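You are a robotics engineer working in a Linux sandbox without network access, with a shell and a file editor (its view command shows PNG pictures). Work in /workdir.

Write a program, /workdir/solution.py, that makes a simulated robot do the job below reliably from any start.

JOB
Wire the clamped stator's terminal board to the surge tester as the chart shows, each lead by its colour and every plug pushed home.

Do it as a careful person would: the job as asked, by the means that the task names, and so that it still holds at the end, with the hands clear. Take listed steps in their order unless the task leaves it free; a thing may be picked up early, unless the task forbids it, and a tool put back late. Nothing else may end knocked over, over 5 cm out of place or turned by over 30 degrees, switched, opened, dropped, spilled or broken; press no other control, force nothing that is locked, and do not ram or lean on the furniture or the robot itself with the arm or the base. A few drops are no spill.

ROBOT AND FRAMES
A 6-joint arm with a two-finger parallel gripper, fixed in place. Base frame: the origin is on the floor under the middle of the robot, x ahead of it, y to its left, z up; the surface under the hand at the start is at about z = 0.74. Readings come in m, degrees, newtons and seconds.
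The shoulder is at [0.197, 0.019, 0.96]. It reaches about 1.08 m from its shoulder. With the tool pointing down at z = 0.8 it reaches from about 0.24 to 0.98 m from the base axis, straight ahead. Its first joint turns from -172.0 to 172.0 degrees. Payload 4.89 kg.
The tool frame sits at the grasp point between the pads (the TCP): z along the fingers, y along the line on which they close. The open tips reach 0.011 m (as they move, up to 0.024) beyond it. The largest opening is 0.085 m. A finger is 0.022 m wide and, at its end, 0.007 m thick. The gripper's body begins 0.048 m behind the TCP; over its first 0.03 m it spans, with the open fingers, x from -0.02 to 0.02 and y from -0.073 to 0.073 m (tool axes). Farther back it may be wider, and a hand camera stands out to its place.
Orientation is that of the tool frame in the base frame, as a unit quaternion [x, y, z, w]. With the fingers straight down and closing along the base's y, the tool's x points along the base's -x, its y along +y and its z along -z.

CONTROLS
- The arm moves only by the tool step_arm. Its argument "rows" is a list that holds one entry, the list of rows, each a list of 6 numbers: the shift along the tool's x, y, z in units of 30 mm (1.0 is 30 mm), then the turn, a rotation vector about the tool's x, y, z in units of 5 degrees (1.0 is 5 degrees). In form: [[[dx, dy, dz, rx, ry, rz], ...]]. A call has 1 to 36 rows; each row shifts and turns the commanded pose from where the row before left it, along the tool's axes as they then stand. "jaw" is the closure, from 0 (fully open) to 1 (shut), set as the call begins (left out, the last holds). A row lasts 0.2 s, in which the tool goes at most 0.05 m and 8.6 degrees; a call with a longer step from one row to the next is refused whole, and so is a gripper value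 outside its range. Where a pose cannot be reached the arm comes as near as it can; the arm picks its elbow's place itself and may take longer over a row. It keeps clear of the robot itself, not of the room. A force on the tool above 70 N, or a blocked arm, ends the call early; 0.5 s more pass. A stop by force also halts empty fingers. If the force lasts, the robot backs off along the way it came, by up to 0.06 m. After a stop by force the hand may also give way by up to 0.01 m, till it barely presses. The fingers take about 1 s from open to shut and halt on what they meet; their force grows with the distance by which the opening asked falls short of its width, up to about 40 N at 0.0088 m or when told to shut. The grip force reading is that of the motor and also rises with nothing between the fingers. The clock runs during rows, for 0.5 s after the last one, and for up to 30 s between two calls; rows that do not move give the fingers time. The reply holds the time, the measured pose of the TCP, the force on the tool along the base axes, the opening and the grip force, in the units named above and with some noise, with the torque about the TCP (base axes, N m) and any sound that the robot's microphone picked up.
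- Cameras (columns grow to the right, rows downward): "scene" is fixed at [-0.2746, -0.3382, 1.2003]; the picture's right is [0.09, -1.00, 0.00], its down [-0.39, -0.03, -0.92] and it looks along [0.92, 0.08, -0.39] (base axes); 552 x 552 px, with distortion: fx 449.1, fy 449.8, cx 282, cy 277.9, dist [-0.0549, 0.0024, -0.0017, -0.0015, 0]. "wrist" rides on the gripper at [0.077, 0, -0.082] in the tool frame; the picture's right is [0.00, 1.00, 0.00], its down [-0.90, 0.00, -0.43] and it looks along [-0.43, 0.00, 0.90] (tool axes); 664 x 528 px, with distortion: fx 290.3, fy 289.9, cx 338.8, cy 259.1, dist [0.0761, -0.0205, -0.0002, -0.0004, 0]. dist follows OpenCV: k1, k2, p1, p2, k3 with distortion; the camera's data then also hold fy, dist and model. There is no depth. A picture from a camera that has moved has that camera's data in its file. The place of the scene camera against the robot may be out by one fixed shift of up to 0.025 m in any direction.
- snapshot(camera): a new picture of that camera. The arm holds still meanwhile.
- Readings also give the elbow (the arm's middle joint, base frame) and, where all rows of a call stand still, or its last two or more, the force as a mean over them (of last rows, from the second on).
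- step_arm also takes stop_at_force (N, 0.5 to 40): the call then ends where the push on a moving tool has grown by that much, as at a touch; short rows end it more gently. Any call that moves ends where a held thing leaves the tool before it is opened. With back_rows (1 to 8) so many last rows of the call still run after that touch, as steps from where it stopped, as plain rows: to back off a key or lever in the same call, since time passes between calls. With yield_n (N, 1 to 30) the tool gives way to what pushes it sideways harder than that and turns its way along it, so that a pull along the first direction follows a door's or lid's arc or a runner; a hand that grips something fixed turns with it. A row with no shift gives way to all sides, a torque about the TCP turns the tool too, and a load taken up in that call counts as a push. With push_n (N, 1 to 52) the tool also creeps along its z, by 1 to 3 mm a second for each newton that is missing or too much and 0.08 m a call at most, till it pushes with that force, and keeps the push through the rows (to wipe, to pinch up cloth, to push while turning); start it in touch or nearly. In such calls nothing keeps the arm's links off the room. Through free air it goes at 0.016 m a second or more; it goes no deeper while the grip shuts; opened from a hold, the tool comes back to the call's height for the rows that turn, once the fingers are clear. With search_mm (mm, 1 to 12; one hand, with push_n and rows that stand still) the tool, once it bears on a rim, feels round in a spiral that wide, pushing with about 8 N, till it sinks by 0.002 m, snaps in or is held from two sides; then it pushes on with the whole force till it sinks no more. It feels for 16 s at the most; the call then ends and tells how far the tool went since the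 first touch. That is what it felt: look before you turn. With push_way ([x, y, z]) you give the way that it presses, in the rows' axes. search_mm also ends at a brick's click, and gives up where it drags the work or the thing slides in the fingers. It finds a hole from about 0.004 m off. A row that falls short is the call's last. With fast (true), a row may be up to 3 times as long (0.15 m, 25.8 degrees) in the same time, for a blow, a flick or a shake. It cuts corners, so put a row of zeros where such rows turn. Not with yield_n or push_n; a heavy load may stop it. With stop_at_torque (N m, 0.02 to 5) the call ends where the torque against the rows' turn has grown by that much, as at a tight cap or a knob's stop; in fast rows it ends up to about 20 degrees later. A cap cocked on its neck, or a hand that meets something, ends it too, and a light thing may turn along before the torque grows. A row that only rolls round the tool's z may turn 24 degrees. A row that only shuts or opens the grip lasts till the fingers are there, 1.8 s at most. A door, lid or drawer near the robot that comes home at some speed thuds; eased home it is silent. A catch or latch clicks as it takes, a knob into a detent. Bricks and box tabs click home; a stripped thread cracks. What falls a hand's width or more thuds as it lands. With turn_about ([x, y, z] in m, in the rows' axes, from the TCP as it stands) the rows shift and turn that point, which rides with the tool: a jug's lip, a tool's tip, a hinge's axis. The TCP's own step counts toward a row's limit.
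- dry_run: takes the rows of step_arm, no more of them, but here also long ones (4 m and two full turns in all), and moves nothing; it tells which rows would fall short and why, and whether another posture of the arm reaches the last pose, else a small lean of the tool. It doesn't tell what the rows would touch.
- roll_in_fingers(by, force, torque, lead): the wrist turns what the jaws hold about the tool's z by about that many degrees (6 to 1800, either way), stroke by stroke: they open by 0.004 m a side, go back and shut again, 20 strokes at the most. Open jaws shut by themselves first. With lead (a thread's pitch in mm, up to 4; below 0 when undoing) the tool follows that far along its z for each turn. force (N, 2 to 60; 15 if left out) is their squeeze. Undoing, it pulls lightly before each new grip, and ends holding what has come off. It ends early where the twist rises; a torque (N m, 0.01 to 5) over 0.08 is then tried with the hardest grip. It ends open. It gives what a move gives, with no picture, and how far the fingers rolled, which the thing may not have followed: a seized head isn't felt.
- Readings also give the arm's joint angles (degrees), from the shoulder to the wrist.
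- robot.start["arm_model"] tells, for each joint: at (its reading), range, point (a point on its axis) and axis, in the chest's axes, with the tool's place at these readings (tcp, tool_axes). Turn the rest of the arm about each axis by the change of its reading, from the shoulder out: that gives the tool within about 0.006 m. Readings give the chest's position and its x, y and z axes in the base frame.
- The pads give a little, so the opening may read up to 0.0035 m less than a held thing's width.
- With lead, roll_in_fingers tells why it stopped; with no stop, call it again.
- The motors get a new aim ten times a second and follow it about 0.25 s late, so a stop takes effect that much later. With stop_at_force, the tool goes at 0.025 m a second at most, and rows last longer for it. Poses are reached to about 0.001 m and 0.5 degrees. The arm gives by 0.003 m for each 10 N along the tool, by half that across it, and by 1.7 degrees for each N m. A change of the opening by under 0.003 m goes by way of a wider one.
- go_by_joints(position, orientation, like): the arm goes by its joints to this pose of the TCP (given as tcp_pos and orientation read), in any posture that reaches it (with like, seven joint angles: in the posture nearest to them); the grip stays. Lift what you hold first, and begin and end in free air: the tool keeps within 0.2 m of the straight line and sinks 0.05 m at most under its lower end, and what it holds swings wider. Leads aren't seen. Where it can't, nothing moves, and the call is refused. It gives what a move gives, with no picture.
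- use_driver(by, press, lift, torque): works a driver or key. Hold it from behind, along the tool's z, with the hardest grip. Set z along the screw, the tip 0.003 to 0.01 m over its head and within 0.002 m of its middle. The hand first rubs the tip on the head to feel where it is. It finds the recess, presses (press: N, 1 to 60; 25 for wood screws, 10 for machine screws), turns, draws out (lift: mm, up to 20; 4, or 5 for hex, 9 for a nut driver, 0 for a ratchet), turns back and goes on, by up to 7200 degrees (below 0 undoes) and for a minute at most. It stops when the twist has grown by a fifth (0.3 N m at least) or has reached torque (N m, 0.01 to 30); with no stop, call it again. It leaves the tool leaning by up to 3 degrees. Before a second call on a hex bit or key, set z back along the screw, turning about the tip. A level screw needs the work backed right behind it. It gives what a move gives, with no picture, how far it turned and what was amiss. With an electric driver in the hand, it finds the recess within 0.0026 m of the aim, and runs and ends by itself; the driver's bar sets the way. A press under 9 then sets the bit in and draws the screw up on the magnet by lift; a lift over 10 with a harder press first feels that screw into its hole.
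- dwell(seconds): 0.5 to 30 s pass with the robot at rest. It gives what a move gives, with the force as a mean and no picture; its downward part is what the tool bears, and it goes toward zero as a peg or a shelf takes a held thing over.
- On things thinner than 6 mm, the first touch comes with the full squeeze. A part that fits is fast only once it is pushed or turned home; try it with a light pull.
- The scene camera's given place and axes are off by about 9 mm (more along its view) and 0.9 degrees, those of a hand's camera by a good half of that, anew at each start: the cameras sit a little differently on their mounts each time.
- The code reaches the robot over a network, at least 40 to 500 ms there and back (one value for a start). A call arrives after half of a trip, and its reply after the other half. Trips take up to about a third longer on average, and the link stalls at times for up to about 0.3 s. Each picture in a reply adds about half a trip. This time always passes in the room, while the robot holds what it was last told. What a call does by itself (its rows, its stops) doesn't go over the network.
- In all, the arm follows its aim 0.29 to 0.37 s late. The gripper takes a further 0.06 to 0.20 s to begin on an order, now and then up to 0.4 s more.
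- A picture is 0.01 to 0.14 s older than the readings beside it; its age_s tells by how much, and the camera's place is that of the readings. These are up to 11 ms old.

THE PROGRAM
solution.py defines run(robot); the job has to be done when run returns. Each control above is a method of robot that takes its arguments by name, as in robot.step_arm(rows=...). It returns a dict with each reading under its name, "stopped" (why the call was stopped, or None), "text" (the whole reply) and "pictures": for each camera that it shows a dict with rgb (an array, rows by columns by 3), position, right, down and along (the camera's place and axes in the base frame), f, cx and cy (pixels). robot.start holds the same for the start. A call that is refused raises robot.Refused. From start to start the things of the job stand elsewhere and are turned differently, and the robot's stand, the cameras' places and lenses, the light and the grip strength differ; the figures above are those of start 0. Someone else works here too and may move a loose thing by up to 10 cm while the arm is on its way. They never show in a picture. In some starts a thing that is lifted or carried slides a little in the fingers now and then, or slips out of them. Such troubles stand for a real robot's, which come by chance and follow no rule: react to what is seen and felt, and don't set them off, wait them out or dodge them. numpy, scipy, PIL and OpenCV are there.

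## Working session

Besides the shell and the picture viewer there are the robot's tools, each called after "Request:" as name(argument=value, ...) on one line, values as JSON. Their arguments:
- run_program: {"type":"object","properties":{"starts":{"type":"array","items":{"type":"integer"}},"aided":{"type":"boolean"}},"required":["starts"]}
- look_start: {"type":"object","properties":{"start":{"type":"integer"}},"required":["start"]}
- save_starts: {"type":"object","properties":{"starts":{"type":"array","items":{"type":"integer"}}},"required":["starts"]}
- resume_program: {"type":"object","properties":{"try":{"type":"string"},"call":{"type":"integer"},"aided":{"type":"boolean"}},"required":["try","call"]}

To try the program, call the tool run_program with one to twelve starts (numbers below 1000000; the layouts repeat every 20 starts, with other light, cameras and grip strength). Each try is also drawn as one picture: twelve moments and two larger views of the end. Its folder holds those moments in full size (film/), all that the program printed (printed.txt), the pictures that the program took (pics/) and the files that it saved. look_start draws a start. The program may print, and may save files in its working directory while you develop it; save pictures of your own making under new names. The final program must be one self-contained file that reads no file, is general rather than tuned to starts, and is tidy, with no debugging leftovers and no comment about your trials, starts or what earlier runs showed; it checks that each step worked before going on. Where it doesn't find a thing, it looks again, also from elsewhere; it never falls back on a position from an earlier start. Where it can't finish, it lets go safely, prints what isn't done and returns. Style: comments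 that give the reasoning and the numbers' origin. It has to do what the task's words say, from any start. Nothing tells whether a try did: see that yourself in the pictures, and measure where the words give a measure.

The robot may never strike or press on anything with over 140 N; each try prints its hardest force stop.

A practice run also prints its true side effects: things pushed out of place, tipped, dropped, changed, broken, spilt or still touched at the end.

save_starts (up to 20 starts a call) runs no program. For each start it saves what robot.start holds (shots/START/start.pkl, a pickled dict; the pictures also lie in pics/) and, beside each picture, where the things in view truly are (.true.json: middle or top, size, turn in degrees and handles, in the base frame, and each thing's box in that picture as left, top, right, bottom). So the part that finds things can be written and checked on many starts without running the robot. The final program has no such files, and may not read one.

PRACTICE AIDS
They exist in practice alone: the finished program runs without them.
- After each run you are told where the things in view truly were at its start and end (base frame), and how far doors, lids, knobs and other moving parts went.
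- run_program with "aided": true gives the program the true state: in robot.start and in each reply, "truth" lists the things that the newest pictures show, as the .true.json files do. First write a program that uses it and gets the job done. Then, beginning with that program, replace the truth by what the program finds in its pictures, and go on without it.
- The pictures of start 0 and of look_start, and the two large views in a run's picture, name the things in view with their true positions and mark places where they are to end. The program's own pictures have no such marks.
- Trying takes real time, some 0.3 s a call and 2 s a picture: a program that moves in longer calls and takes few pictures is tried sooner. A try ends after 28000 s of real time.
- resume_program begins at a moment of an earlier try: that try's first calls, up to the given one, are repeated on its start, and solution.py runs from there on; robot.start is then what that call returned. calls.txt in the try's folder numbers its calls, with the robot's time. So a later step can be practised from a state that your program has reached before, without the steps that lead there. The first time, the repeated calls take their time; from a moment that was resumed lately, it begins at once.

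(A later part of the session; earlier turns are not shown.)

```bash
cd /workdir; cat src/a_head.py src/b_arm.py src/c_sockets.py
```

```text
from itertools import product

import numpy as np
import cv2
from scipy.optimize import least_squares, linear_sum_assignment
from scipy.spatial.transform import Rotation as Rot

UP = np.array([0.0, 0.0, 1.0])


def unit(v):
    v = np.asarray(v, float)
    return v / np.linalg.norm(v, axis=-1, keepdims=True)


def heading(angle):
    """Level unit vector at this angle (radians) from the base's x."""
    return np.array([np.cos(angle), np.sin(angle), 0.0])


def bearing(v):
    return np.arctan2(v[1], v[0])


def wrap(angle):
    return (angle + np.pi) % (2 * np.pi) - np.pi


class View:
    """One picture and its camera.  `mount` (shift, rotation vector; camera axes) corrects the given place."""

    def __init__(self, pic, mount=np.zeros(6)):
        self.rgb = pic["rgb"]
        # For finding edges: colour counts three times, so that a shadow's rim is not taken for a thing's.
        self.tones = cv2.GaussianBlur(self.rgb.astype(np.float32), (0, 0), 0.7)
        self.tones += 2 * (self.tones - self.tones.mean(2, keepdims=True))
        self.K = np.array([[pic["f"], 0, pic["cx"]], [0, pic.get("fy", pic["f"]), pic["cy"]], [0, 0, 1.0]])
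        self.dist = np.array(pic.get("dist", np.zeros(5)), float)
        self.given_pos = np.array(pic["position"], float)
        self.given_axes = Rot.from_matrix(np.array([pic["right"], pic["down"], pic["along"]], float).T).as_matrix()
        self.set_mount(mount)

    def set_mount(self, mount):
        self.pos = self.given_pos + self.given_axes @ mount[:3]
        self.axes = self.given_axes @ Rot.from_rotvec(mount[3:]).as_matrix()

    def project(self, points):
        """Pixels of base-frame points; those behind or far beside the lens land outside the picture."""
        q = (np.asarray(points, float) - self.pos) @ self.axes
        depth = np.maximum(q[..., 2], 1e-4)
        x, y = q[..., 0] / depth, q[..., 1] / depth
        k1, k2, p1, p2, k3 = self.dist
        r2 = np.minimum(x * x + y * y, 2.5)
        gain = 1 + r2 * (k1 + r2 * (k2 + r2 * k3))
        xd = x * gain + 2 * p1 * x * y + p2 * (r2 + 2 * x * x)
        yd = y * gain + p1 * (r2 + 2 * y * y) + 2 * p2 * x * y
        uv = np.stack([self.K[0, 0] * xd + self.K[0, 2], self.K[1, 1] * yd + self.K[1, 2]], -1)
        return np.where((q[..., 2:] > 1e-3) & (x * x + y * y < 2.5)[..., None], uv, -1000.0)

    def rays(self, pixels):
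        n = cv2.undistortPoints(np.array(pixels, float).reshape(-1, 1, 2), self.K, self.dist).reshape(-1, 2)
        return unit(np.c_[n, np.ones(len(n))] @ self.axes.T)

    def on_plane(self, pixels, z):
        r = self.rays(pixels)
        return self.pos + r * ((z - self.pos[2]) / r[:, 2])[:, None]

    def inside(self, uv, margin=2):
        h, w = self.rgb.shape[:2]
        return (uv[..., 0] > margin) & (uv[..., 0] < w - 1 - margin) & (uv[..., 1] > margin) & (uv[..., 1] < h - 1 - margin)


def sample(image, uv):
    """Bilinear values of an image at pixels of any array shape."""
    flat = np.asarray(uv, np.float32).reshape(-1, 2)
    n = len(flat)
    block = np.zeros((-(-n // 1024) * 1024, 2), np.float32)   # remap takes at most 32767 a side
    block[:n] = flat
    out = cv2.remap(image, block.reshape(-1, 1024, 2), None, cv2.INTER_LINEAR, borderMode=cv2.BORDER_REPLICATE)
    return out.reshape((-1,) + image.shape[2:])[:n].reshape(np.shape(uv)[:-1] + image.shape[2:])

# ---------------------------------------------------------------- the arm

class Trouble(Exception):
    """A step did not work; the text says what was seen or felt."""


def tool_axes(yaw, tilt, roll):
    """Tool axes (columns) with the fingers leaning out along `yaw` by `tilt` from straight down (radians).

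    With roll 0 the hand camera hangs below the leaning hand, with roll pi it rides on top."""
    return (Rot.from_euler("ZY", [yaw, np.pi - tilt]) * Rot.from_euler("z", roll)).as_matrix()


class Kinematics:
    """The arm's joints in closed form, with link sizes from robot.start["arm_model"].

    The elbow is always up; the wrist has two postures.  Turned over (`sense` -1), its housings stand above a hand
    that leans outward, well clear of the bench.  The plain posture (`sense` 1) reaches up to 0.2 m farther."""

    def __init__(self, start, sense):
        self.sense = sense
        model = start["arm_model"]
        point, axis = np.array(model["point"]), np.array(model["axis"])
        side = axis[1]
        self.base = point[0] + np.array(start["chest position"])
        self.upper, self.fore = (np.linalg.norm(np.cross(v, side)) for v in (point[3] - point[1], point[4] - point[3]))
        self.offset = (point[5] - point[0]) @ side
        self.wrist = (point[5] - point[6]) @ axis[5]
        self.tool = (np.array(model["tcp"]) - point[5]) @ axis[6]
        # A degree off every end stop; the elbow stays bent, but not so far that the hand meets the upper arm,
        # and the wrist stays off its singular pose.
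        self.limits = np.radians(np.array(model["range"])[[0, 1, 3, 4, 5, 6]] + [1, -1])
        self.limits[0, 1] = np.radians(90)
        self.limits[2] = np.radians([10, 139])
        self.limits[4] = np.sort(np.radians([18, 162]) * sense)

    def joints(self, pos, R):
        """Joint angles for many poses at once; nan where a pose is out of reach."""
        pos, R = np.atleast_2d(pos), np.reshape(R, (-1, 3, 3))
        z = R[:, :, 2]
        d = pos - self.tool * z - self.base
        with np.errstate(invalid="ignore"):
            q1 = np.arctan2(d[:, 1], d[:, 0]) - np.arcsin(self.offset / np.hypot(d[:, 0], d[:, 1]))
            out = np.c_[np.cos(q1), np.sin(q1), 0 * q1]
            side = np.cross(UP, out)
            link = unit(np.cross(z, side))
            pitch = np.arctan2(-link[:, 2], (link * out).sum(1)) + np.pi * (self.sense < 0)
            link *= self.sense
            q5 = wrap(np.arctan2(-(z * side).sum(1), (z * np.cross(side, link)).sum(1)) + np.pi / 2)
            q6 = np.arctan2((R[:, :, 1] * link).sum(1), -(R[:, :, 0] * link).sum(1))
            d = d - self.wrist * link
            a, b = (d * out).sum(1), d[:, 2]
            q3 = np.arccos((a * a + b * b - self.upper ** 2 - self.fore ** 2) / (2 * self.upper * self.fore))
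            q2 = np.arctan2(a, b) - np.arctan2(self.fore * np.sin(q3), self.upper + self.fore * np.cos(q3))
        return np.c_[q1, q2, q3, q2 + q3 - pitch, q5, q6]

    @staticmethod
    def mast(q):
        """The least angles of the first two joints at which the upper arm stays off the robot's mast (by dry runs)."""
        return np.c_[np.interp(q[:, 1], np.radians([30, 40, 50, 60]), np.radians([-108, -114, -127, -146])),
                     np.interp(q[:, 0], np.radians([20, 35, 60, 80, 130]), np.radians([-45, -19, -13, -11, 7]))]

    def margin(self, q):
        """How far the joints stay within their limits."""
        return np.nan_to_num(np.c_[q - self.limits[:, 0], self.limits[:, 1] - q, q[:, :2] - self.mast(q)].min(1), nan=-9)

    def forward(self, q):
        """Tool places, tool axes and points along the forearm and wrist for rows of joint angles."""
        q1, q2, q3, q4, q5, q6 = np.atleast_2d(q).T[:, :, None]
        out = np.c_[np.cos(q1), np.sin(q1), 0 * q1]
        side = np.cross(UP, out)
        elbow = self.base + self.upper * (out * np.sin(q2) + UP * np.cos(q2))
        first = elbow + self.fore * (out * np.sin(q2 + q3) + UP * np.cos(q2 + q3))
        link = out * np.cos(q2 + q3 - q4) - UP * np.sin(q2 + q3 - q4)
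        second = first + self.offset * side + self.wrist * link
        z = np.cross(side, link) * np.sin(q5) + side * np.cos(q5)
        x = -link * np.cos(q6) - np.cross(z, link) * np.sin(q6)
        links = np.stack([(elbow + first) / 2, first, first + self.offset * side, second], 1)
        return second + self.tool * z, np.stack([x, np.cross(z, x), z], 2), links


def hand_balls(opening):
    """The hand as balls (x, y, z, radius) in the tool frame, from the gripper's data and its outline in the scene picture."""
    half = opening / 2
    balls = [(0, 0, z, 0.039) for z in (-0.125, -0.16, -0.2)] + [(0.083, 0, -0.096, 0.021), (0, 0, -0.068, 0.02)]
    for s in (-1, 1):
        balls += [(x, s * (half + 0.0035), z, 0.0035) for x in (-0.0075, 0.0075) for z in (0.0205, 0.005)]
        balls += [(x, s * (half + 0.014), -0.018, 0.009) for x in (-0.006, 0.006)]
        balls += [(0, s * (half * 0.6 + 0.032), -0.042, 0.016), (0, s * 0.052, -0.075, 0.018), (0, s * 0.025, -0.075, 0.02)]
        balls += [(-0.045, s * 0.008, z, 0.013) for z in (-0.095, -0.115)]
    return np.array(balls)


def hand_in_picture(view, pose, opening):
    """Mask of the pixels that the fingers and the palm cover."""
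    mask = np.zeros(view.rgb.shape[:2], np.uint8)
    half = opening / 2
    tip = 0.0245 - 0.0135 * (opening / 0.085) ** 2
    # Boxes (x, y from, y to, z from, z to) round the pad, the finger's links and the palm.
    for x, y0, y1, z0, z1 in ((0.012, half - 0.0005, half + 0.009, tip - 0.04, tip + 0.001),
                              (0.010, half + 0.005, half + 0.020, tip - 0.045, tip - 0.014),
                              (0.019, half + 0.001, half + 0.028, -0.07, tip - 0.040),
                              (0.019, 0.5 * half - 0.003, 0.075, -0.07, tip - 0.056),
                              (0.015, -0.001, 0.075, -0.07, -0.052)):
        for s in (-1, 1):
            corners = np.array([(a, s * b, c) for a in (-x, x) for b in np.linspace(y0, y1, 5) for c in np.linspace(z0, z1, 5)])
            uv = view.project(pose[0] + corners @ pose[1].T)
            cv2.fillConvexPoly(mask, cv2.convexHull(uv[uv[:, 0] > -999].astype(np.int32)), 255)
    return mask


def moved(pose, shift):
    return pose[0] + shift, pose[1]


def between(a, b):
    """Poses at most 1 cm and 3 degrees apart on the straight way from pose a to pose b."""
    turn = Rot.from_matrix(a[1].T @ b[1]).as_rotvec()
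    n = int(max(np.linalg.norm(b[0] - a[0]) / 0.01, np.linalg.norm(turn) / np.radians(3))) + 1
    return [(a[0] + (b[0] - a[0]) * f, a[1] @ Rot.from_rotvec(turn * f).as_matrix()) for f in np.arange(1, n + 1) / n]


def through(*poses):
    return [pose for a, b in zip(poses, poses[1:]) for pose in between(a, b)]


class Arm:
    """Moves the tool along paths of poses (place, axes) and keeps the newest reading."""

    def __init__(self, robot):
        self.robot = robot
        self.postures = [Kinematics(robot.start, sense) for sense in (-1, 1)]
        self.kin = self.postures[int(robot.start["joint angles"][5] > 0)]
        self.mount = np.zeros(6)
        self.sounds = ""
        self.take(robot.start)
        self.aim = self.pose

    def take(self, reading):
        self.reading = reading
        self.pose = (np.array(reading["tcp_pos"], float), Rot.from_quat(reading["orientation"]).as_matrix())
        self.width = reading["width"]
        self.force = np.array(reading.get("mean force", reading["wrist_force"]), float)

    def call(self, control, **arguments):
        try:
            reply = control(**arguments)
        except self.robot.Refused as refusal:
            raise Trouble(f"a move was refused: {refusal}")
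        self.sounds += str(reply.get("heard", ""))
        return reply

    def heard(self, sound):
        """How often this sound has been heard so far.  A plug goes home with a "snap" and comes out with a "pop"."""
        return self.sounds.count(sound)

    def look(self):
        view = View(self.call(self.robot.snapshot, camera="wrist")["pictures"]["wrist"], self.mount)
        view.hand = hand_in_picture(view, self.pose, self.width)
        return view

    def send(self, rows, **options):
        """Returns whether the rows ran to their end."""
        self.take(self.call(self.robot.step_arm, rows=[[[float(v) for v in row] for row in rows]], **options))
        return not self.reading["stopped"] and "out of reach" not in self.reading["text"]

    def follow(self, path, step=0.042, settle=1, opening=None, **options):
        """Run through the poses, `step` metres a row.  Returns whether the arm got to the end."""
        path = [self.aim] + list(path)
        places = np.array([p for p, _ in path])
        turns = Rot.from_matrix(np.array([R for _, R in path]))
        effort = np.maximum(np.linalg.norm(np.diff(places, axis=0), axis=1) / step,
                            (turns[:-1].inv() * turns[1:]).magnitude() / np.radians(8))
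        marks = np.r_[0, np.cumsum(effort + 1e-9)]
        # A short last row lets the lagging arm catch up.
        stops = np.linspace(0, marks[-1], int(np.ceil(marks[-1])) + 1)[1:]
        if len(stops) > 2:
            stops = np.r_[stops[:-1], marks[-1] - 0.3, marks[-1]]
        rows, (here, axes) = [], self.aim
        for stop in stops:
            k = min(np.searchsorted(marks, stop), len(marks) - 1) - 1
            f = (stop - marks[k]) / (marks[k + 1] - marks[k])
            place = places[k] + (places[k + 1] - places[k]) * f
            new = (turns[k] * Rot.from_rotvec((turns[k].inv() * turns[k + 1]).as_rotvec() * f)).as_matrix()
            rows.append(np.r_[axes.T @ (place - here) / 0.03, np.degrees(Rot.from_matrix(axes.T @ new).as_rotvec()) / 5])
            here, axes = place, new
        rows += [np.zeros(6)] * settle
        if opening is not None:
            options["jaw"] = 1 - opening / 0.085
        for part in np.array_split(rows, -(-len(rows) // 36)):
            if not self.send(part, **options):
                self.aim = self.pose
                return False
        self.aim = path[-1]
        return True

    def go(self, place, axes=None, **options):
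        return self.follow(between(self.aim, (place, self.aim[1] if axes is None else axes)), **options)

    def trim(self):
        """At rest in free air, take the measured pose as the one that the next rows start from."""
        self.aim = self.pose

    def grip(self, opening):
        self.send([np.zeros(6)], jaw=1 - opening / 0.085)

    def go_by_joints(self, place, axes, kin):
        like = np.insert(np.degrees(kin.joints(place, axes)[0]), 2, 0)
        self.take(self.call(self.robot.go_by_joints, position=place.tolist(), orientation=Rot.from_matrix(axes).as_quat().tolist(),
                            like=like.tolist()))
        self.aim, self.kin = self.pose, self.postures[int(self.reading["joint angles"][5] > 0)]

# ---------------------------------------------------------------- sockets

ROW_PITCH, COLUMN_PITCH, RING_RADIUS = 0.052, 0.044, 0.013
# Socket places on a panel as (away from the reader, to the reader's left), in reading order.
GRID = np.array([[r * ROW_PITCH, c * COLUMN_PITCH] for r in (0.5, -0.5) for c in (1, 0, -1)])


def grid_points(panel):
    """The six sockets of a panel given as (x, y, z, yaw)."""
    away, left = heading(panel[3]), heading(panel[3] + np.pi / 2)
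    return panel[:3] + GRID[:, :1] * away + GRID[:, 1:] * left


def ring_centre(view, point, reach=0.003):
    """Pixel of the middle of the socket ring near `point`, from the ring's rim, or None."""
    image = view.rgb.astype(np.float32)
    angles = np.linspace(0, 2 * np.pi, 48, endpoint=False)
    spokes = np.c_[np.cos(angles), np.sin(angles), np.zeros(48)]
    centre = np.array(point, float)
    for span in (reach + 0.001, 0.002):
        radii = RING_RADIUS + np.arange(-span, span + 1e-9, 0.0002)
        uv = view.project(centre + spokes[:, None] * radii[None, :, None])
        if not view.inside(uv).all():
            return None
        slope = np.linalg.norm(np.gradient(cv2.GaussianBlur(sample(image, uv), (0, 0), sigmaX=1.5, sigmaY=0.01), axis=1), axis=2)
        weight = np.maximum(slope - 0.5 * slope.max(1, keepdims=True), 0) + 1e-9
        weight *= np.abs(radii[None] - radii[slope.argmax(1)][:, None]) < 0.0012
        found = (weight * radii).sum(1) / weight.sum(1)
        A = np.c_[spokes[:, :2], np.ones(48)]
        w = np.ones(48)
        for _ in range(8):
            fit = np.linalg.lstsq(A * w[:, None], found * w, rcond=None)[0]
            miss = A @ fit - found
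            w = 1 / np.sqrt(1 + (miss / 0.0003) ** 2)
        centre[:2] += fit[:2]
    if np.mean(np.abs(miss) < 0.0005) < 0.75 or abs(fit[2] - RING_RADIUS) > 0.0012:
        return None
    return view.project(centre)


def best_window(views, panel):
    """The panel moved by whole rows and columns to where most of its six rings are seen."""
    away, left = heading(panel[3]) * ROW_PITCH, heading(panel[3] + np.pi / 2) * COLUMN_PITCH
    seen = np.array([[sum(ring_centre(view, panel[:3] + away * row + left * column, 0.006) is not None for view in views)
                      for column in range(-2, 3)] for row in (-1.5, -0.5, 0.5, 1.5)])
    row, column = max(product(range(3), repeat=2), key=lambda corner: seen[corner[0]:, corner[1]:][:2, :3].sum())
    return np.r_[panel[:3] + away * (row - 1) + left * (column - 1), panel[3]]


def calibrate(sightings, panels):
    """Fit the hand camera's mount and both panels to ring pixels (view, panel number, socket, pixel)."""
    views = list({id(s[0]): s[0] for s in sightings}.values())
    groups = [(v, np.array([s[1] * 6 + s[2] for s in sightings if s[0] is v]),
               np.array([s[3] for s in sightings if s[0] is v])) for v in views]

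    def misses(x):
        points = np.vstack([grid_points(x[6:10]), grid_points(x[10:14])])
        out = []
        for view, index, pixels in groups:
            view.set_mount(x[:6])
            out.append((view.project(points[index]) - pixels).ravel())
        # The mount is out by some 5 mm and half a degree; this only steadies what the views leave open.
        return np.concatenate(out + [x[:3] / 0.02, x[3:6] / 0.035])

    fit = least_squares(misses, np.r_[np.zeros(6), panels[0], panels[1]], loss="soft_l1", f_scale=0.5, x_scale=0.01)
    rest = misses(fit.x)[:-6]
    return fit.x[:6], [fit.x[6:10], fit.x[10:14]], float(np.sqrt(np.mean(rest ** 2)))


def disc_kernel(inner, outer, cell):
    n = int(outer / cell) + 1
    r = np.hypot(*np.mgrid[-n:n + 1, -n:n + 1]) * cell
    kernel = ((r >= inner) & (r <= outer)).astype(np.float32)
    return kernel / kernel.sum()


def find_panels(view, z, base):
    """Likely places (x, y, z, yaw) of the stator board and of the tester, best first: grids of six discs at height z."""
    cell = 0.002
    xs, ys = np.arange(-0.7, 1.0, cell), np.arange(-1.0, 1.0, cell)
    plane = np.dstack([*np.meshgrid(xs, ys, indexing="ij"), np.full((len(xs), len(ys)), z)])
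    uv = view.project(plane)
    top = np.log(sample(view.rgb.astype(np.float32), uv) + 12)
    # Colour counts double against brightness, since glare and shade change the brightness most.
    top += top - top.mean(2, keepdims=True)
    disc, around = disc_kernel(0.004, 0.010, cell), disc_kernel(0.015, 0.018, cell)
    mean = cv2.filter2D(top, -1, disc)
    spread = np.sqrt(np.maximum(cv2.filter2D(top * top, -1, disc) - mean * mean, 0).sum(2))
    response = (np.linalg.norm(mean - cv2.filter2D(top, -1, around), axis=2) - 1.5 * spread) * view.inside(uv, 8)
    peaks = (response > 0.08) & (response == cv2.dilate(response, np.ones((11, 11))))
    spots, tints = plane[peaks][:, :2], mean[peaks]
    tints -= tints.mean(1, keepdims=True)
    found = {"board": [], "tester": []}
    gaps = np.linalg.norm(spots[:, None] - spots[None], axis=2)
    for i, j in zip(*np.nonzero(np.abs(gaps / (2 * COLUMN_PITCH) - 1) < 0.07)):
        yaw = bearing(spots[i] - spots[j]) - np.pi / 2
        # The labels are printed for a reader on the robot's side of the bench.
        if heading(yaw)[:2] @ (spots[i] - base[:2]) < 0:
            continue
        for row in (-0.5, 0.5):
            panel = np.r_[(spots[i] + spots[j]) / 2 + heading(yaw)[:2] * row * ROW_PITCH, z, yaw]
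            offsets = np.linalg.norm(grid_points(panel)[:, None, :2] - spots[None], axis=2)
            hit = offsets.min(1) < 0.005
            if hit.sum() < 5:
                continue
            colours = tints[offsets.argmin(1)[hit]]
            if colours.std(0).max() > 0.45:
                found["tester"].append((hit.sum() - 100 * offsets.min(1)[hit].mean(), panel))
            elif np.median(colours[:, 0] - colours[:, 2]) > 0.4:   # six brass rings
                found["board"].append((hit.sum() - 100 * offsets.min(1)[hit].mean(), panel))
    return [[panel for _, panel in sorted(found[k], key=lambda f: -f[0])] for k in ("board", "tester")]


def side_by_side(boards, testers):
    """The first board and tester that face the same way within a lead's span of each other, or None."""
    for board in boards:
        for tester in testers:
            apart = board[:3] - tester[:3]
            if abs(wrap(board[3] - tester[3])) < 0.2 and abs(apart @ heading(board[3])) < 0.04 and 0.14 < np.linalg.norm(apart) < 0.3:
                return [board, tester]
    return None
```

```bash
cd /workdir; cat src/d_bench.py src/e_chart.py src/f_plugs.py
```

```text
# ---------------------------------------------------------------- the bench

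PANEL_HEIGHT = 0.0405   # of both socket panels over the table, by triangulation and by touch


class Bench:
    """The fixed things, in a frame between the two panels: u away from the reader, v to the left, h over the table."""

    def __init__(self, panels):
        self.sockets = np.vstack([grid_points(p) for p in panels])
        self.yaw = bearing(heading(panels[0][3]) + heading(panels[1][3]))
        self.away, self.left = heading(self.yaw), heading(self.yaw + np.pi / 2)
        self.table = self.sockets[:, 2].mean() - PANEL_HEIGHT
        self.origin = np.r_[self.sockets[:, :2].mean(0), self.table]
        self.frame = np.array([self.away, self.left, UP])
        (bu, bv, _), (tu, tv, _) = (self.local(p[:3]) for p in panels)
        # Outlines (u from, u to, v from, v to, top) as triangulated from the hand camera, in metres from each panel.
        self.boxes = np.array([
            (bu - 0.062, bu + 0.062, bv - 0.079, bv + 0.079, PANEL_HEIGHT),   # terminal board
            (bu - 0.070, bu + 0.200, bv - 0.086, bv + 0.086, 0.007),          # its base plate
            (bu + 0.060, bu + 0.180, bv - 0.048, bv + 0.048, 0.098),          # stator and its tails
            (bu + 0.115, bu + 0.150, bv - 0.075, bv + 0.075, 0.090),          # clamps
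            (tu - 0.062, tu + 0.062, tv - 0.079, tv + 0.079, PANEL_HEIGHT),   # tester's panel
            (tu + 0.060, tu + 0.182, tv - 0.079, tv + 0.079, 0.093),          # tester's housing
            *[(0.245 + 0.5 * h, 0.5, -0.25, 0.23, h + 0.06) for h in np.arange(0, 0.3, 0.06)]])   # leaning chart

    def local(self, points):
        return (np.asarray(points) - self.origin) @ self.frame.T

    def at(self, u, v, h=0.0):
        return self.origin + np.array([u, v, h]) @ self.frame

    def room(self, points, boxes=None):
        """Distance from points to the nearest fixed thing on the table."""
        boxes = self.boxes if boxes is None else boxes
        p = self.local(points)[..., None, :]
        du = np.maximum(boxes[:, 0] - p[..., 0], p[..., 0] - boxes[:, 1])
        dv = np.maximum(boxes[:, 2] - p[..., 1], p[..., 1] - boxes[:, 3])
        gaps = np.stack([du, dv, p[..., 2] - boxes[:, 4]], -1)
        return (np.linalg.norm(np.maximum(gaps, 0), axis=-1) + np.minimum(gaps.max(-1), 0)).min(-1)

    def hides(self, eye, points):
        """Whether a fixed thing stands between the eye and each point."""
        eye, way = self.local(eye), self.local(points) - self.local(eye)
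        way[np.abs(way) < 1e-9] = 1e-9
        hidden = np.zeros(way.shape[:-1], bool)
        for u0, u1, v0, v1, top in self.boxes:
            a, b = ((np.array(corner) - eye) / way for corner in ((u0, v0, -1), (u1, v1, top)))
            hidden |= np.minimum(a, b).max(-1) < np.minimum(np.maximum(a, b).min(-1), 1)
        return hidden

# ---------------------------------------------------------------- colours and the chart

COLOURS = ("red", "yellow", "blue", "green", "white", "black")


def ramp(x, low, high):
    return np.clip((x - low) / (high - low), 0, 1)


def likeness(rgb, ground):
    """How much each pixel looks like each lead's colour (0 to 1, last axis in the order of COLOURS).

    The four hues go by their excess over the other channels, which shade hardly changes; each ramp begins
    above what the bench's greys, the blue housing and the cream board give.  White and black go by
    brightness against `ground`."""
    r, g, b = np.moveaxis(np.asarray(rgb, np.float32), -1, 0)
    top = np.maximum(np.maximum(r, g), b) + 8
    plain = ramp((top - 8 - np.minimum(np.minimum(r, g), b)) / (top + 25), 0.26, 0.16)
    light = (r + g + b) / 3 / ground
    return np.stack([ramp((r - np.maximum(g, b)) / top, 0.15, 0.5),
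                     ramp((np.minimum(r, g) - b) / top, 0.17, 0.48),
                     ramp((b - np.maximum(r, g)) / top, 0.2, 0.4),
                     ramp((g - np.maximum(r, b)) / top, 0.08, 0.3),
                     ramp(light, 1.08, 1.3) * plain,
                     ramp(light, 0.72, 0.52) * plain], -1)


def name_colours(six):
    """One colour name for each of six patches that show the six colours, and the worst patch's likeness."""
    six = np.asarray(six, float)
    like = likeness(six, 0.62 * six.mean(1).max())
    index = linear_sum_assignment(-like)[1]
    return [COLOURS[i] for i in index], like[np.arange(6), index].min()


def read_chart(view, bench):
    """The colours of the chart's left and right group of six discs, each in reading order, or None."""
    smooth = cv2.GaussianBlur(view.rgb.astype(np.float32), (0, 0), 1.0)
    slope = np.linalg.norm(np.concatenate(np.gradient(smooth, axis=(0, 1)), -1), axis=-1)
    # The card stands behind the units and leans back; a rough plane is enough to tell rows, columns and roundness.
    foot, rise = bench.at(0.26, 0), unit(UP + 0.5 * bench.away)
    normal = np.cross(bench.left, rise)
    discs = []
    for limit in (6, 9, 4, 13):
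        count, labels, stats, _ = cv2.connectedComponentsWithStats((slope < limit).astype(np.uint8), connectivity=4)
        for k in np.flatnonzero((stats[:, 4] > 120) & (stats[:, 4] < 4000)):
            pixels = np.argwhere(labels == k)[:, ::-1]
            rays = view.rays(pixels)
            on_card = view.pos + rays * ((foot - view.pos) @ normal / (rays @ normal))[:, None] - foot
            flat = np.c_[on_card @ -bench.left, on_card @ rise]
            across = 4 * np.sqrt(np.linalg.eigvalsh(np.cov(flat.T)))
            filled = len(pixels) / (4 * np.pi * np.sqrt(np.linalg.det(np.cov(pixels.T))) + 1e-9)
            middle = flat.mean(0)
            if (filled > 0.975 and across[0] > max(0.025, 0.7 * across[1]) and across[1] < 0.07 and middle[1] > 0.03
                    and all(np.linalg.norm(middle - d[0]) > 0.02 for d in discs)):
                discs.append((middle, np.median(view.rgb[labels == k], axis=0)))
        if len(discs) >= 12:
            break
    if len(discs) != 12:
        return None
    discs.sort(key=lambda d: d[0][0])
    groups = []
    for group in (discs[:6], discs[6:]):
        group.sort(key=lambda d: -d[0][1])
        names, worst = name_colours([d[1] for row in (group[:3], group[3:]) for d in sorted(row, key=lambda d: d[0][0])])
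        if worst < 0.4:
            return None
        groups.append(names)
    return groups

# ---------------------------------------------------------------- plugs

# A plug as measured in close pictures, along its axis from the body's front face.
PIN, BODY, BOOT, RADIUS, PIN_RADIUS = 0.016, 0.032, 0.010, 0.0075, 0.002
HOLD = 0.023   # how far behind the face the pads hold a plug, so that the finger tips stay 8 mm off the panel


class Plug:
    """Middle of the body's front face and the way the pin points."""

    def __init__(self, colour, face, way, quality=0.0):
        self.colour, self.face, self.way, self.quality = colour, np.array(face, float), unit(way), quality
        self.middle = self.at(-BODY / 2)

    def at(self, along):
        return self.face + self.way * along

    def gap(self, points):
        """Distance of points from the pin, the body and the boot."""
        along = (points - self.face) @ self.way
        off = np.linalg.norm(points - self.face - along[..., None] * self.way, axis=-1)
        return np.min([np.hypot(np.maximum(off - radius, 0), along - np.clip(along, low, high))
                       for low, high, radius in ((0, PIN, PIN_RADIUS), (-BODY, 0, RADIUS), (-BODY - BOOT, 0, 0.004))], axis=0)


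class TopView:
    """A picture laid out on a level plane in the bench's frame, with each cell's likeness to the leads' colours."""

    CELL = 0.0015

    def __init__(self, view, bench, height, middle, reach):
        self.view, self.bench, self.height = view, bench, height
        steps = np.arange(-reach, reach, self.CELL)
        self.corner = bench.local(middle)[:2] - reach
        u, v = np.meshgrid(self.corner[0] + reach + steps, self.corner[1] + reach + steps, indexing="ij")
        self.points = bench.origin + np.dstack([u, v, np.full_like(u, height)]) @ bench.frame
        uv = view.project(self.points)
        self.rgb = sample(view.rgb, uv)
        self.seen = view.inside(uv) & (sample(view.hand, uv) == 0) & ~bench.hides(view.pos, self.points)
        # The ground's brightness: a median over 6 cm, in which the thin leads do not count.
        grey = self.rgb.mean(2).astype(np.uint8)
        grey[~self.seen] = np.median(grey[self.seen]) if self.seen.any() else 0
        self.ground = cv2.medianBlur(grey, 41).astype(np.float32) + 1
        self.like = (likeness(self.rgb, self.ground) * self.seen[..., None]).astype(np.float32)

    def read(self, layer, points):
        cells = (self.bench.local(points)[..., :2] - self.corner) / self.CELL
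        return sample(np.ascontiguousarray(layer, np.float32), cells[..., ::-1])

    def rough_plugs(self, colour):
        """Poses in which a plug of this colour may lie in the plane, best first."""
        like = np.ascontiguousarray(self.like[..., COLOURS.index(colour)])
        thick = cv2.filter2D(like, -1, disc_kernel(0, 0.0055, self.CELL))
        around = cv2.filter2D(like, -1, disc_kernel(0.020, 0.025, self.CELL))
        middles = self.points[(thick > 0.55) & (around < 0.5) & (thick > cv2.dilate(thick, np.ones((5, 5))) - 0.12)]
        if len(middles) == 0:
            return []
        middles = middles[::len(middles) // 1500 + 1]
        tint = np.log(self.rgb.astype(np.float32) + 10)
        brass = tint[..., :2].min(2) - tint[..., 2]
        angles = np.radians(np.arange(0, 360, 10))
        ways = np.c_[np.cos(angles), np.sin(angles), 0 * angles]

        def mean(layer, along, across):
            """Mean over spots given in mm from the body's middle, for every middle and every way."""
            a, b = (m.reshape(-1, 1, 1) / 1000 for m in np.meshgrid(along, across))
            return self.read(layer, middles[:, None, None] + a * ways + b * np.cross(UP, ways)).mean(1)

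        body = mean(like, (-13, -8, -3, 3, 8, 13), (-4.5, 0, 4.5))
        # The twin may lie right beside it, so one free side is nearly enough.
        sides = [0.6 * mean(like, (-12, 0, 12), (12.5 * s,)) + 0.6 * mean(like, (-23, 23), (7 * s,)) for s in (-1, 1)]
        beside = 0.7 * np.minimum(*sides) + 0.3 * np.maximum(*sides)
        tail = mean(like, (-23, -27), (0,)) - mean(like, (37, 40), (0,))
        pin = np.clip(mean(brass, (24, 27, 30), (0,)) - mean(brass, (24, 27, 30), (-6, 6)), -0.1, 0.4)
        score = body - beside + 0.25 * tail + pin
        best = [(i, score[i].argmax()) for i in np.argsort(-score.max(1)) if score[i].max() > 0.9]
        return [Plug(colour, middles[i] + ways[k] * BODY / 2, ways[k], score[i, k]) for i, k in best]

    def plugs(self, colour):
        """The plugs of this colour that lie in the plane, and things that may be plugs but did not fit well."""
        tried, fits = [], []
        for rough in self.rough_plugs(colour):
            if len(tried) < 10 and not (any(p.quality > 0.9 and p.gap(rough.middle) < 0.005 for _, p in fits) or any(
                    np.linalg.norm(t.middle - rough.middle) < 0.005 and t.way @ rough.way > 0.99 for t in tried)):
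                tried.append(rough)
                fits.append((rough, fit_lying(self.view, rough)))
        sure, doubtful = [], []
        for rough, plug in sorted(fits, key=lambda f: -f[1].quality - 0.3 * f[0].quality):
            if any(p.gap(plug.middle) < 0.005 for p in sure + doubtful):
                continue
            if plug.quality > 0.75 and plug.quality + rough.quality > 1.85:
                sure.append(plug)
            elif rough.quality > 1.1 and plug.quality + rough.quality > 1.7:
                doubtful.append(rough)
        return sure, doubtful

    def trace(self, plug):
        """Points 6 mm apart along the cable from a plug's boot on, as far as its colour can be followed."""
        like = np.ascontiguousarray(self.like[..., COLOURS.index(plug.colour)])
        points, angle, blind = [np.r_[plug.at(-BODY - BOOT)[:2], self.bench.table + self.height]], bearing(-plug.way), 0
        turns = np.linspace(-0.6, 0.6, 13)
        while len(points) < 45 and blind < 4:
            ways = np.array([heading(angle + t) for t in turns])
            ahead = self.read(like, points[-1] + ways[:, None] * np.array([0.003, 0.006, 0.009, 0.012])[:, None]).mean(1)
            k = (ahead - 0.2 * np.abs(turns)).argmax()
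            blind = blind + 1 if ahead[k] < 0.15 else 0
            angle += turns[k]
            points.append(points[-1] + 0.006 * heading(angle))
        return np.array(points[:len(points) - blind])

    def covers(self, plug, colours):
        """How often cables of these other colours pass over the half of the cable that is next to this plug."""
        line = self.trace(plug)[:38]
        if len(line) < 3 or not colours:
            return 0
        fine = np.array([np.interp(np.arange(0, len(line) - 1, 0.2), np.arange(len(line)), c) for c in line.T]).T
        across = np.cross(UP, unit(np.gradient(fine, axis=0)))[:, None] * np.linspace(-0.002, 0.002, 5)[:, None]
        like = self.read(self.like, fine[:, None] + across)
        own = like[..., COLOURS.index(plug.colour)].max(1)
        other = like[:, 2, [COLOURS.index(c) for c in colours]].max(1)
        hidden = (own < 0.5 * np.median(own)) & (other > 0.4)
        return int(np.sum(np.diff(np.flatnonzero(hidden), prepend=-9) > 4))

    def flanks(self, plug):
        """How much it looks as if another lead's cable ran right beside the plug, where the pads' corners would pinch it."""
        across = np.array([-0.0125, -0.011, -0.0095, 0.0095, 0.011, 0.0125])[:, None, None] * np.cross(UP, plug.way)
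        points = plug.face - np.linspace(0.014, 0.028, 6)[:, None] * plug.way + across
        like = self.read(self.like, points).mean(1).max(0)
        return np.delete(like, COLOURS.index(plug.colour)).max()

    def clutter(self, points):
        """How much each place looks like some lead."""
        return self.read(self.like.max(2), points)


# The outline as rows of (place along the axis, radius, rounding, way the end faces or 0 for a side, angle from the middle).
OUTLINE = np.array([(-s, RADIUS, 0, 0, a) for s in np.linspace(0.003, BODY - 0.004, 6) for a in (-90, 90)]
                   + [(s, PIN_RADIUS, 0, 0, a) for s in (0.008, 0.011) for a in (-90, 90)]
                   + [(-BODY - s, 0.0041 - 0.12 * s, 0, 0, a) for s in (0.004, 0.0075) for a in (-90, 90)]
                   + [(-0.0016, RADIUS - 0.0016, 0.0016, 1, a) for a in (-55, -42, -30, 30, 42, 55)]
                   + [(0.003 - BODY, RADIUS - 0.003, 0.003, -1, a) for a in (-80, -65, 65, 80)]
                   + [(PIN - 0.001, 0.0002, 0.001, 1, a) for a in (-20, 0, 20)])


def outline(face, way, eye, table=OUTLINE):
    """Points on the outline of a plug, or of many, as seen from `eye`, and the outward normals there."""
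    def dot(a, b):
        return (a * b).sum(-1, keepdims=True)

    along, radius, rounding, sense, angle = table.T[:, :, None]
    face, way = face[..., None, :], way[..., None, :]
    middle = face + way * along
    near = eye - face - way * dot(eye - face, way)
    distance = np.sqrt(dot(near, near))
    near = near / distance
    # A side's edge is where the sight line grazes it; of a rim, the half shows that reaches farther out.
    angle = np.where(sense == 0, np.sign(angle) * np.arccos(np.minimum(radius / distance, 0.9)), np.radians(angle))
    half = np.where(sense * dot(middle - eye, way) < 0, -1, 1)
    radial = half * near * np.cos(angle) + np.cross(way, near) * np.sin(angle)
    spot = middle + radius * radial
    normal = unit(np.cross(np.cross(way, radial), spot - eye) + 1e-12)
    normal = np.where(sense == 0, radial, normal * np.sign(dot(normal, radial + sense * way)))
    return spot + rounding * normal, normal


def fit_plug(views, guess, doubt, spans=(0.004, 0.0025, 0.0015)):
    """Fit a plug's pose to its edges in the pictures.  `doubt(face, way)` gives further misses that should be zero.

    The quality is the share of outline points that found an edge within 0.5 mm or 0.7 pixels."""
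    across = unit(np.cross(guess.way, UP if abs(guess.way[2]) < 0.9 else heading(0)))
    turns = np.array([across, np.cross(guess.way, across)])

    def pose(x):
        return guess.face + x[:3], unit(guess.way + x[3:5] @ turns)

    x = np.zeros(6)   # shift, turn, and the pixels by which blur and shading move every edge outward
    for span in spans:
        seen = []
        for view in views:
            points, normals = outline(*pose(x), view.pos)
            uv = view.project(points)
            out = view.project(points + 0.001 * normals) - uv
            per_mm = np.linalg.norm(out, axis=1)
            out /= per_mm[:, None] + 1e-9
            steps = np.arange(-1, 1.001, 0.04) * max(span * 1000 * np.median(per_mm), 2.5)
            line = uv[:, None] + out[:, None] * steps[None, :, None]
            change = sample(view.tones, line + 0.5 * out[:, None]) - sample(view.tones, line - 0.5 * out[:, None])
            slope = np.linalg.norm(change, axis=2)
            peak = (slope * np.exp(-0.7 * (steps / steps[-1]) ** 2)).argmax(1)
            weight = np.maximum(slope - 0.6 * slope[np.arange(len(peak)), peak][:, None], 0)
            weight *= np.abs(steps[None] - steps[peak][:, None]) < 1.5
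            edge = uv + out * ((weight * steps).sum(1) / (weight.sum(1) + 1e-9))[:, None]
            use = view.inside(uv, 4) & (slope[np.arange(len(peak)), peak] > 3)
            seen.append((view, edge, out, use, np.maximum(0.7, 0.5 * per_mm)))

        def edge_misses(x):
            return np.concatenate([(((view.project(outline(*pose(x), view.pos)[0]) - edge) * out).sum(1) + x[5]) * use
                                   for view, edge, out, use, _ in seen])

        def misses(x):
            m = edge_misses(x) / 0.35
            return np.r_[np.sign(m) * np.sqrt(4 * np.log1p(m * m / 4)), doubt(*pose(x)), x[5] / 0.2]

        x = least_squares(misses, x, x_scale=[0.001] * 3 + [0.03] * 2 + [0.3], max_nfev=12).x
    good = (np.abs(edge_misses(x)) < np.concatenate([s[4] for s in seen])) & np.concatenate([s[3] for s in seen])
    return Plug(guess.colour, *pose(x), good.mean())


def fit_lying(view, rough):
    """A lying plug's pose from one picture.  Its height is taken as known, since shadows spoil a guess from its size."""
    return fit_plug([view], rough, lambda face, way: [(face - way * BODY / 2 - rough.middle)[2] / 0.0004, (way - rough.way)[2] / 0.02])


# Spots on one side of a held plug, as in OUTLINE, and their weights; a weight below 0 wants no edge there.
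FLANK = np.array([(s / 1000, PIN_RADIUS, 0, 0, 90, 0.7) for s in range(6, 14)]
                 + [(s / 1000, PIN_RADIUS, 0, 0, 90, -0.7) for s in range(18, 22)]
                 + [(-s / 1000, 0.0072, 0, 0, 90, 0.5) for s in range(1, 5)]
                 + [(-BODY - s / 1000, 0.0041 - 0.00012 * s, 0, 0, 90, 0.7) for s in range(4, 10)]
                 + [(-BODY - BOOT - s / 1000, 0.0033, 0, 0, 90, -0.5) for s in range(2, 5)]
                 + [(PIN - 0.002, 0.0001, 0.002, 1, a, 1.5) for a in (0, 30)]
                 + [(-0.0016, RADIUS - 0.0018, 0.0016, 1, a, 1.2) for a in (28, 40, 52, 65)]
                 + [(0.003 - BODY, RADIUS - 0.003, 0.003, -1, a, 0.7) for a in (60, 75)]
                 + [(0.0003 - BODY - BOOT, 0.0025, 0.0003, -1, a, 0.8) for a in (50, 65)])


def plug_between_fingers(sights, held):
    """Face and way in tool axes of the plug in the hand, from pictures (view, tool pose) with different backgrounds.

    Between flat pads a plug can only turn about where they hold it and slide along, so that is searched.  An edge
    counts as far as it shows on both sides of the plug and in every picture, which one of the background does not."""
    pivot, slant = held[0] - held[1] * HOLD, np.arctan2(held[1][0], held[1][2])
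    table = np.vstack([FLANK[:, :5], FLANK[:, :5] * [1, 1, 1, 1, -1]])
    camera, (place, axes) = sights[0]
    best = np.zeros(3)   # turn, slide, and shift sideways with the fingers
    for spans, counts in (((0, 0, 0.002), (1, 1, 41)), ((0.72, 0.014, 0), (37, 41, 1)), ((0.06, 0.0015, 0.001), (13, 11, 21))):
        tries = np.array([m.ravel() for m in np.meshgrid(*(b + np.linspace(-s, s, c) for b, s, c in zip(best, spans, counts)))]).T
        ways = np.c_[np.sin(slant + tries[:, 0]), 0 * tries[:, 0], np.cos(slant + tries[:, 0])]
        faces = pivot + ways * (HOLD + tries[:, 1:2]) + [0, 1, 0] * tries[:, 2:]
        points, normals = outline(place + faces @ axes.T, ways @ axes.T, camera.pos, table)
        pixels = [camera.project(points + side * normals) for side in (-0.0004, 0.0004)]
        edges = []
        for view, _ in sights:
            inner, outer = (sample(view.tones, uv) for uv in pixels)
            edges.append(np.tanh(np.linalg.norm(outer - inner, axis=2) / (inner + outer + 60).sum(2) / 0.07) ** 0.7)
        edge = (np.min(edges, axis=0) + np.mean(edges, axis=0)) / 2
        score = np.minimum(*np.split(edge, 2, axis=1)) @ FLANK[:, 5] - np.abs(tries) @ (2, 50, 0)
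        k = score.argmax()
        best = tries[k]
    return faces[k], ways[k]
```

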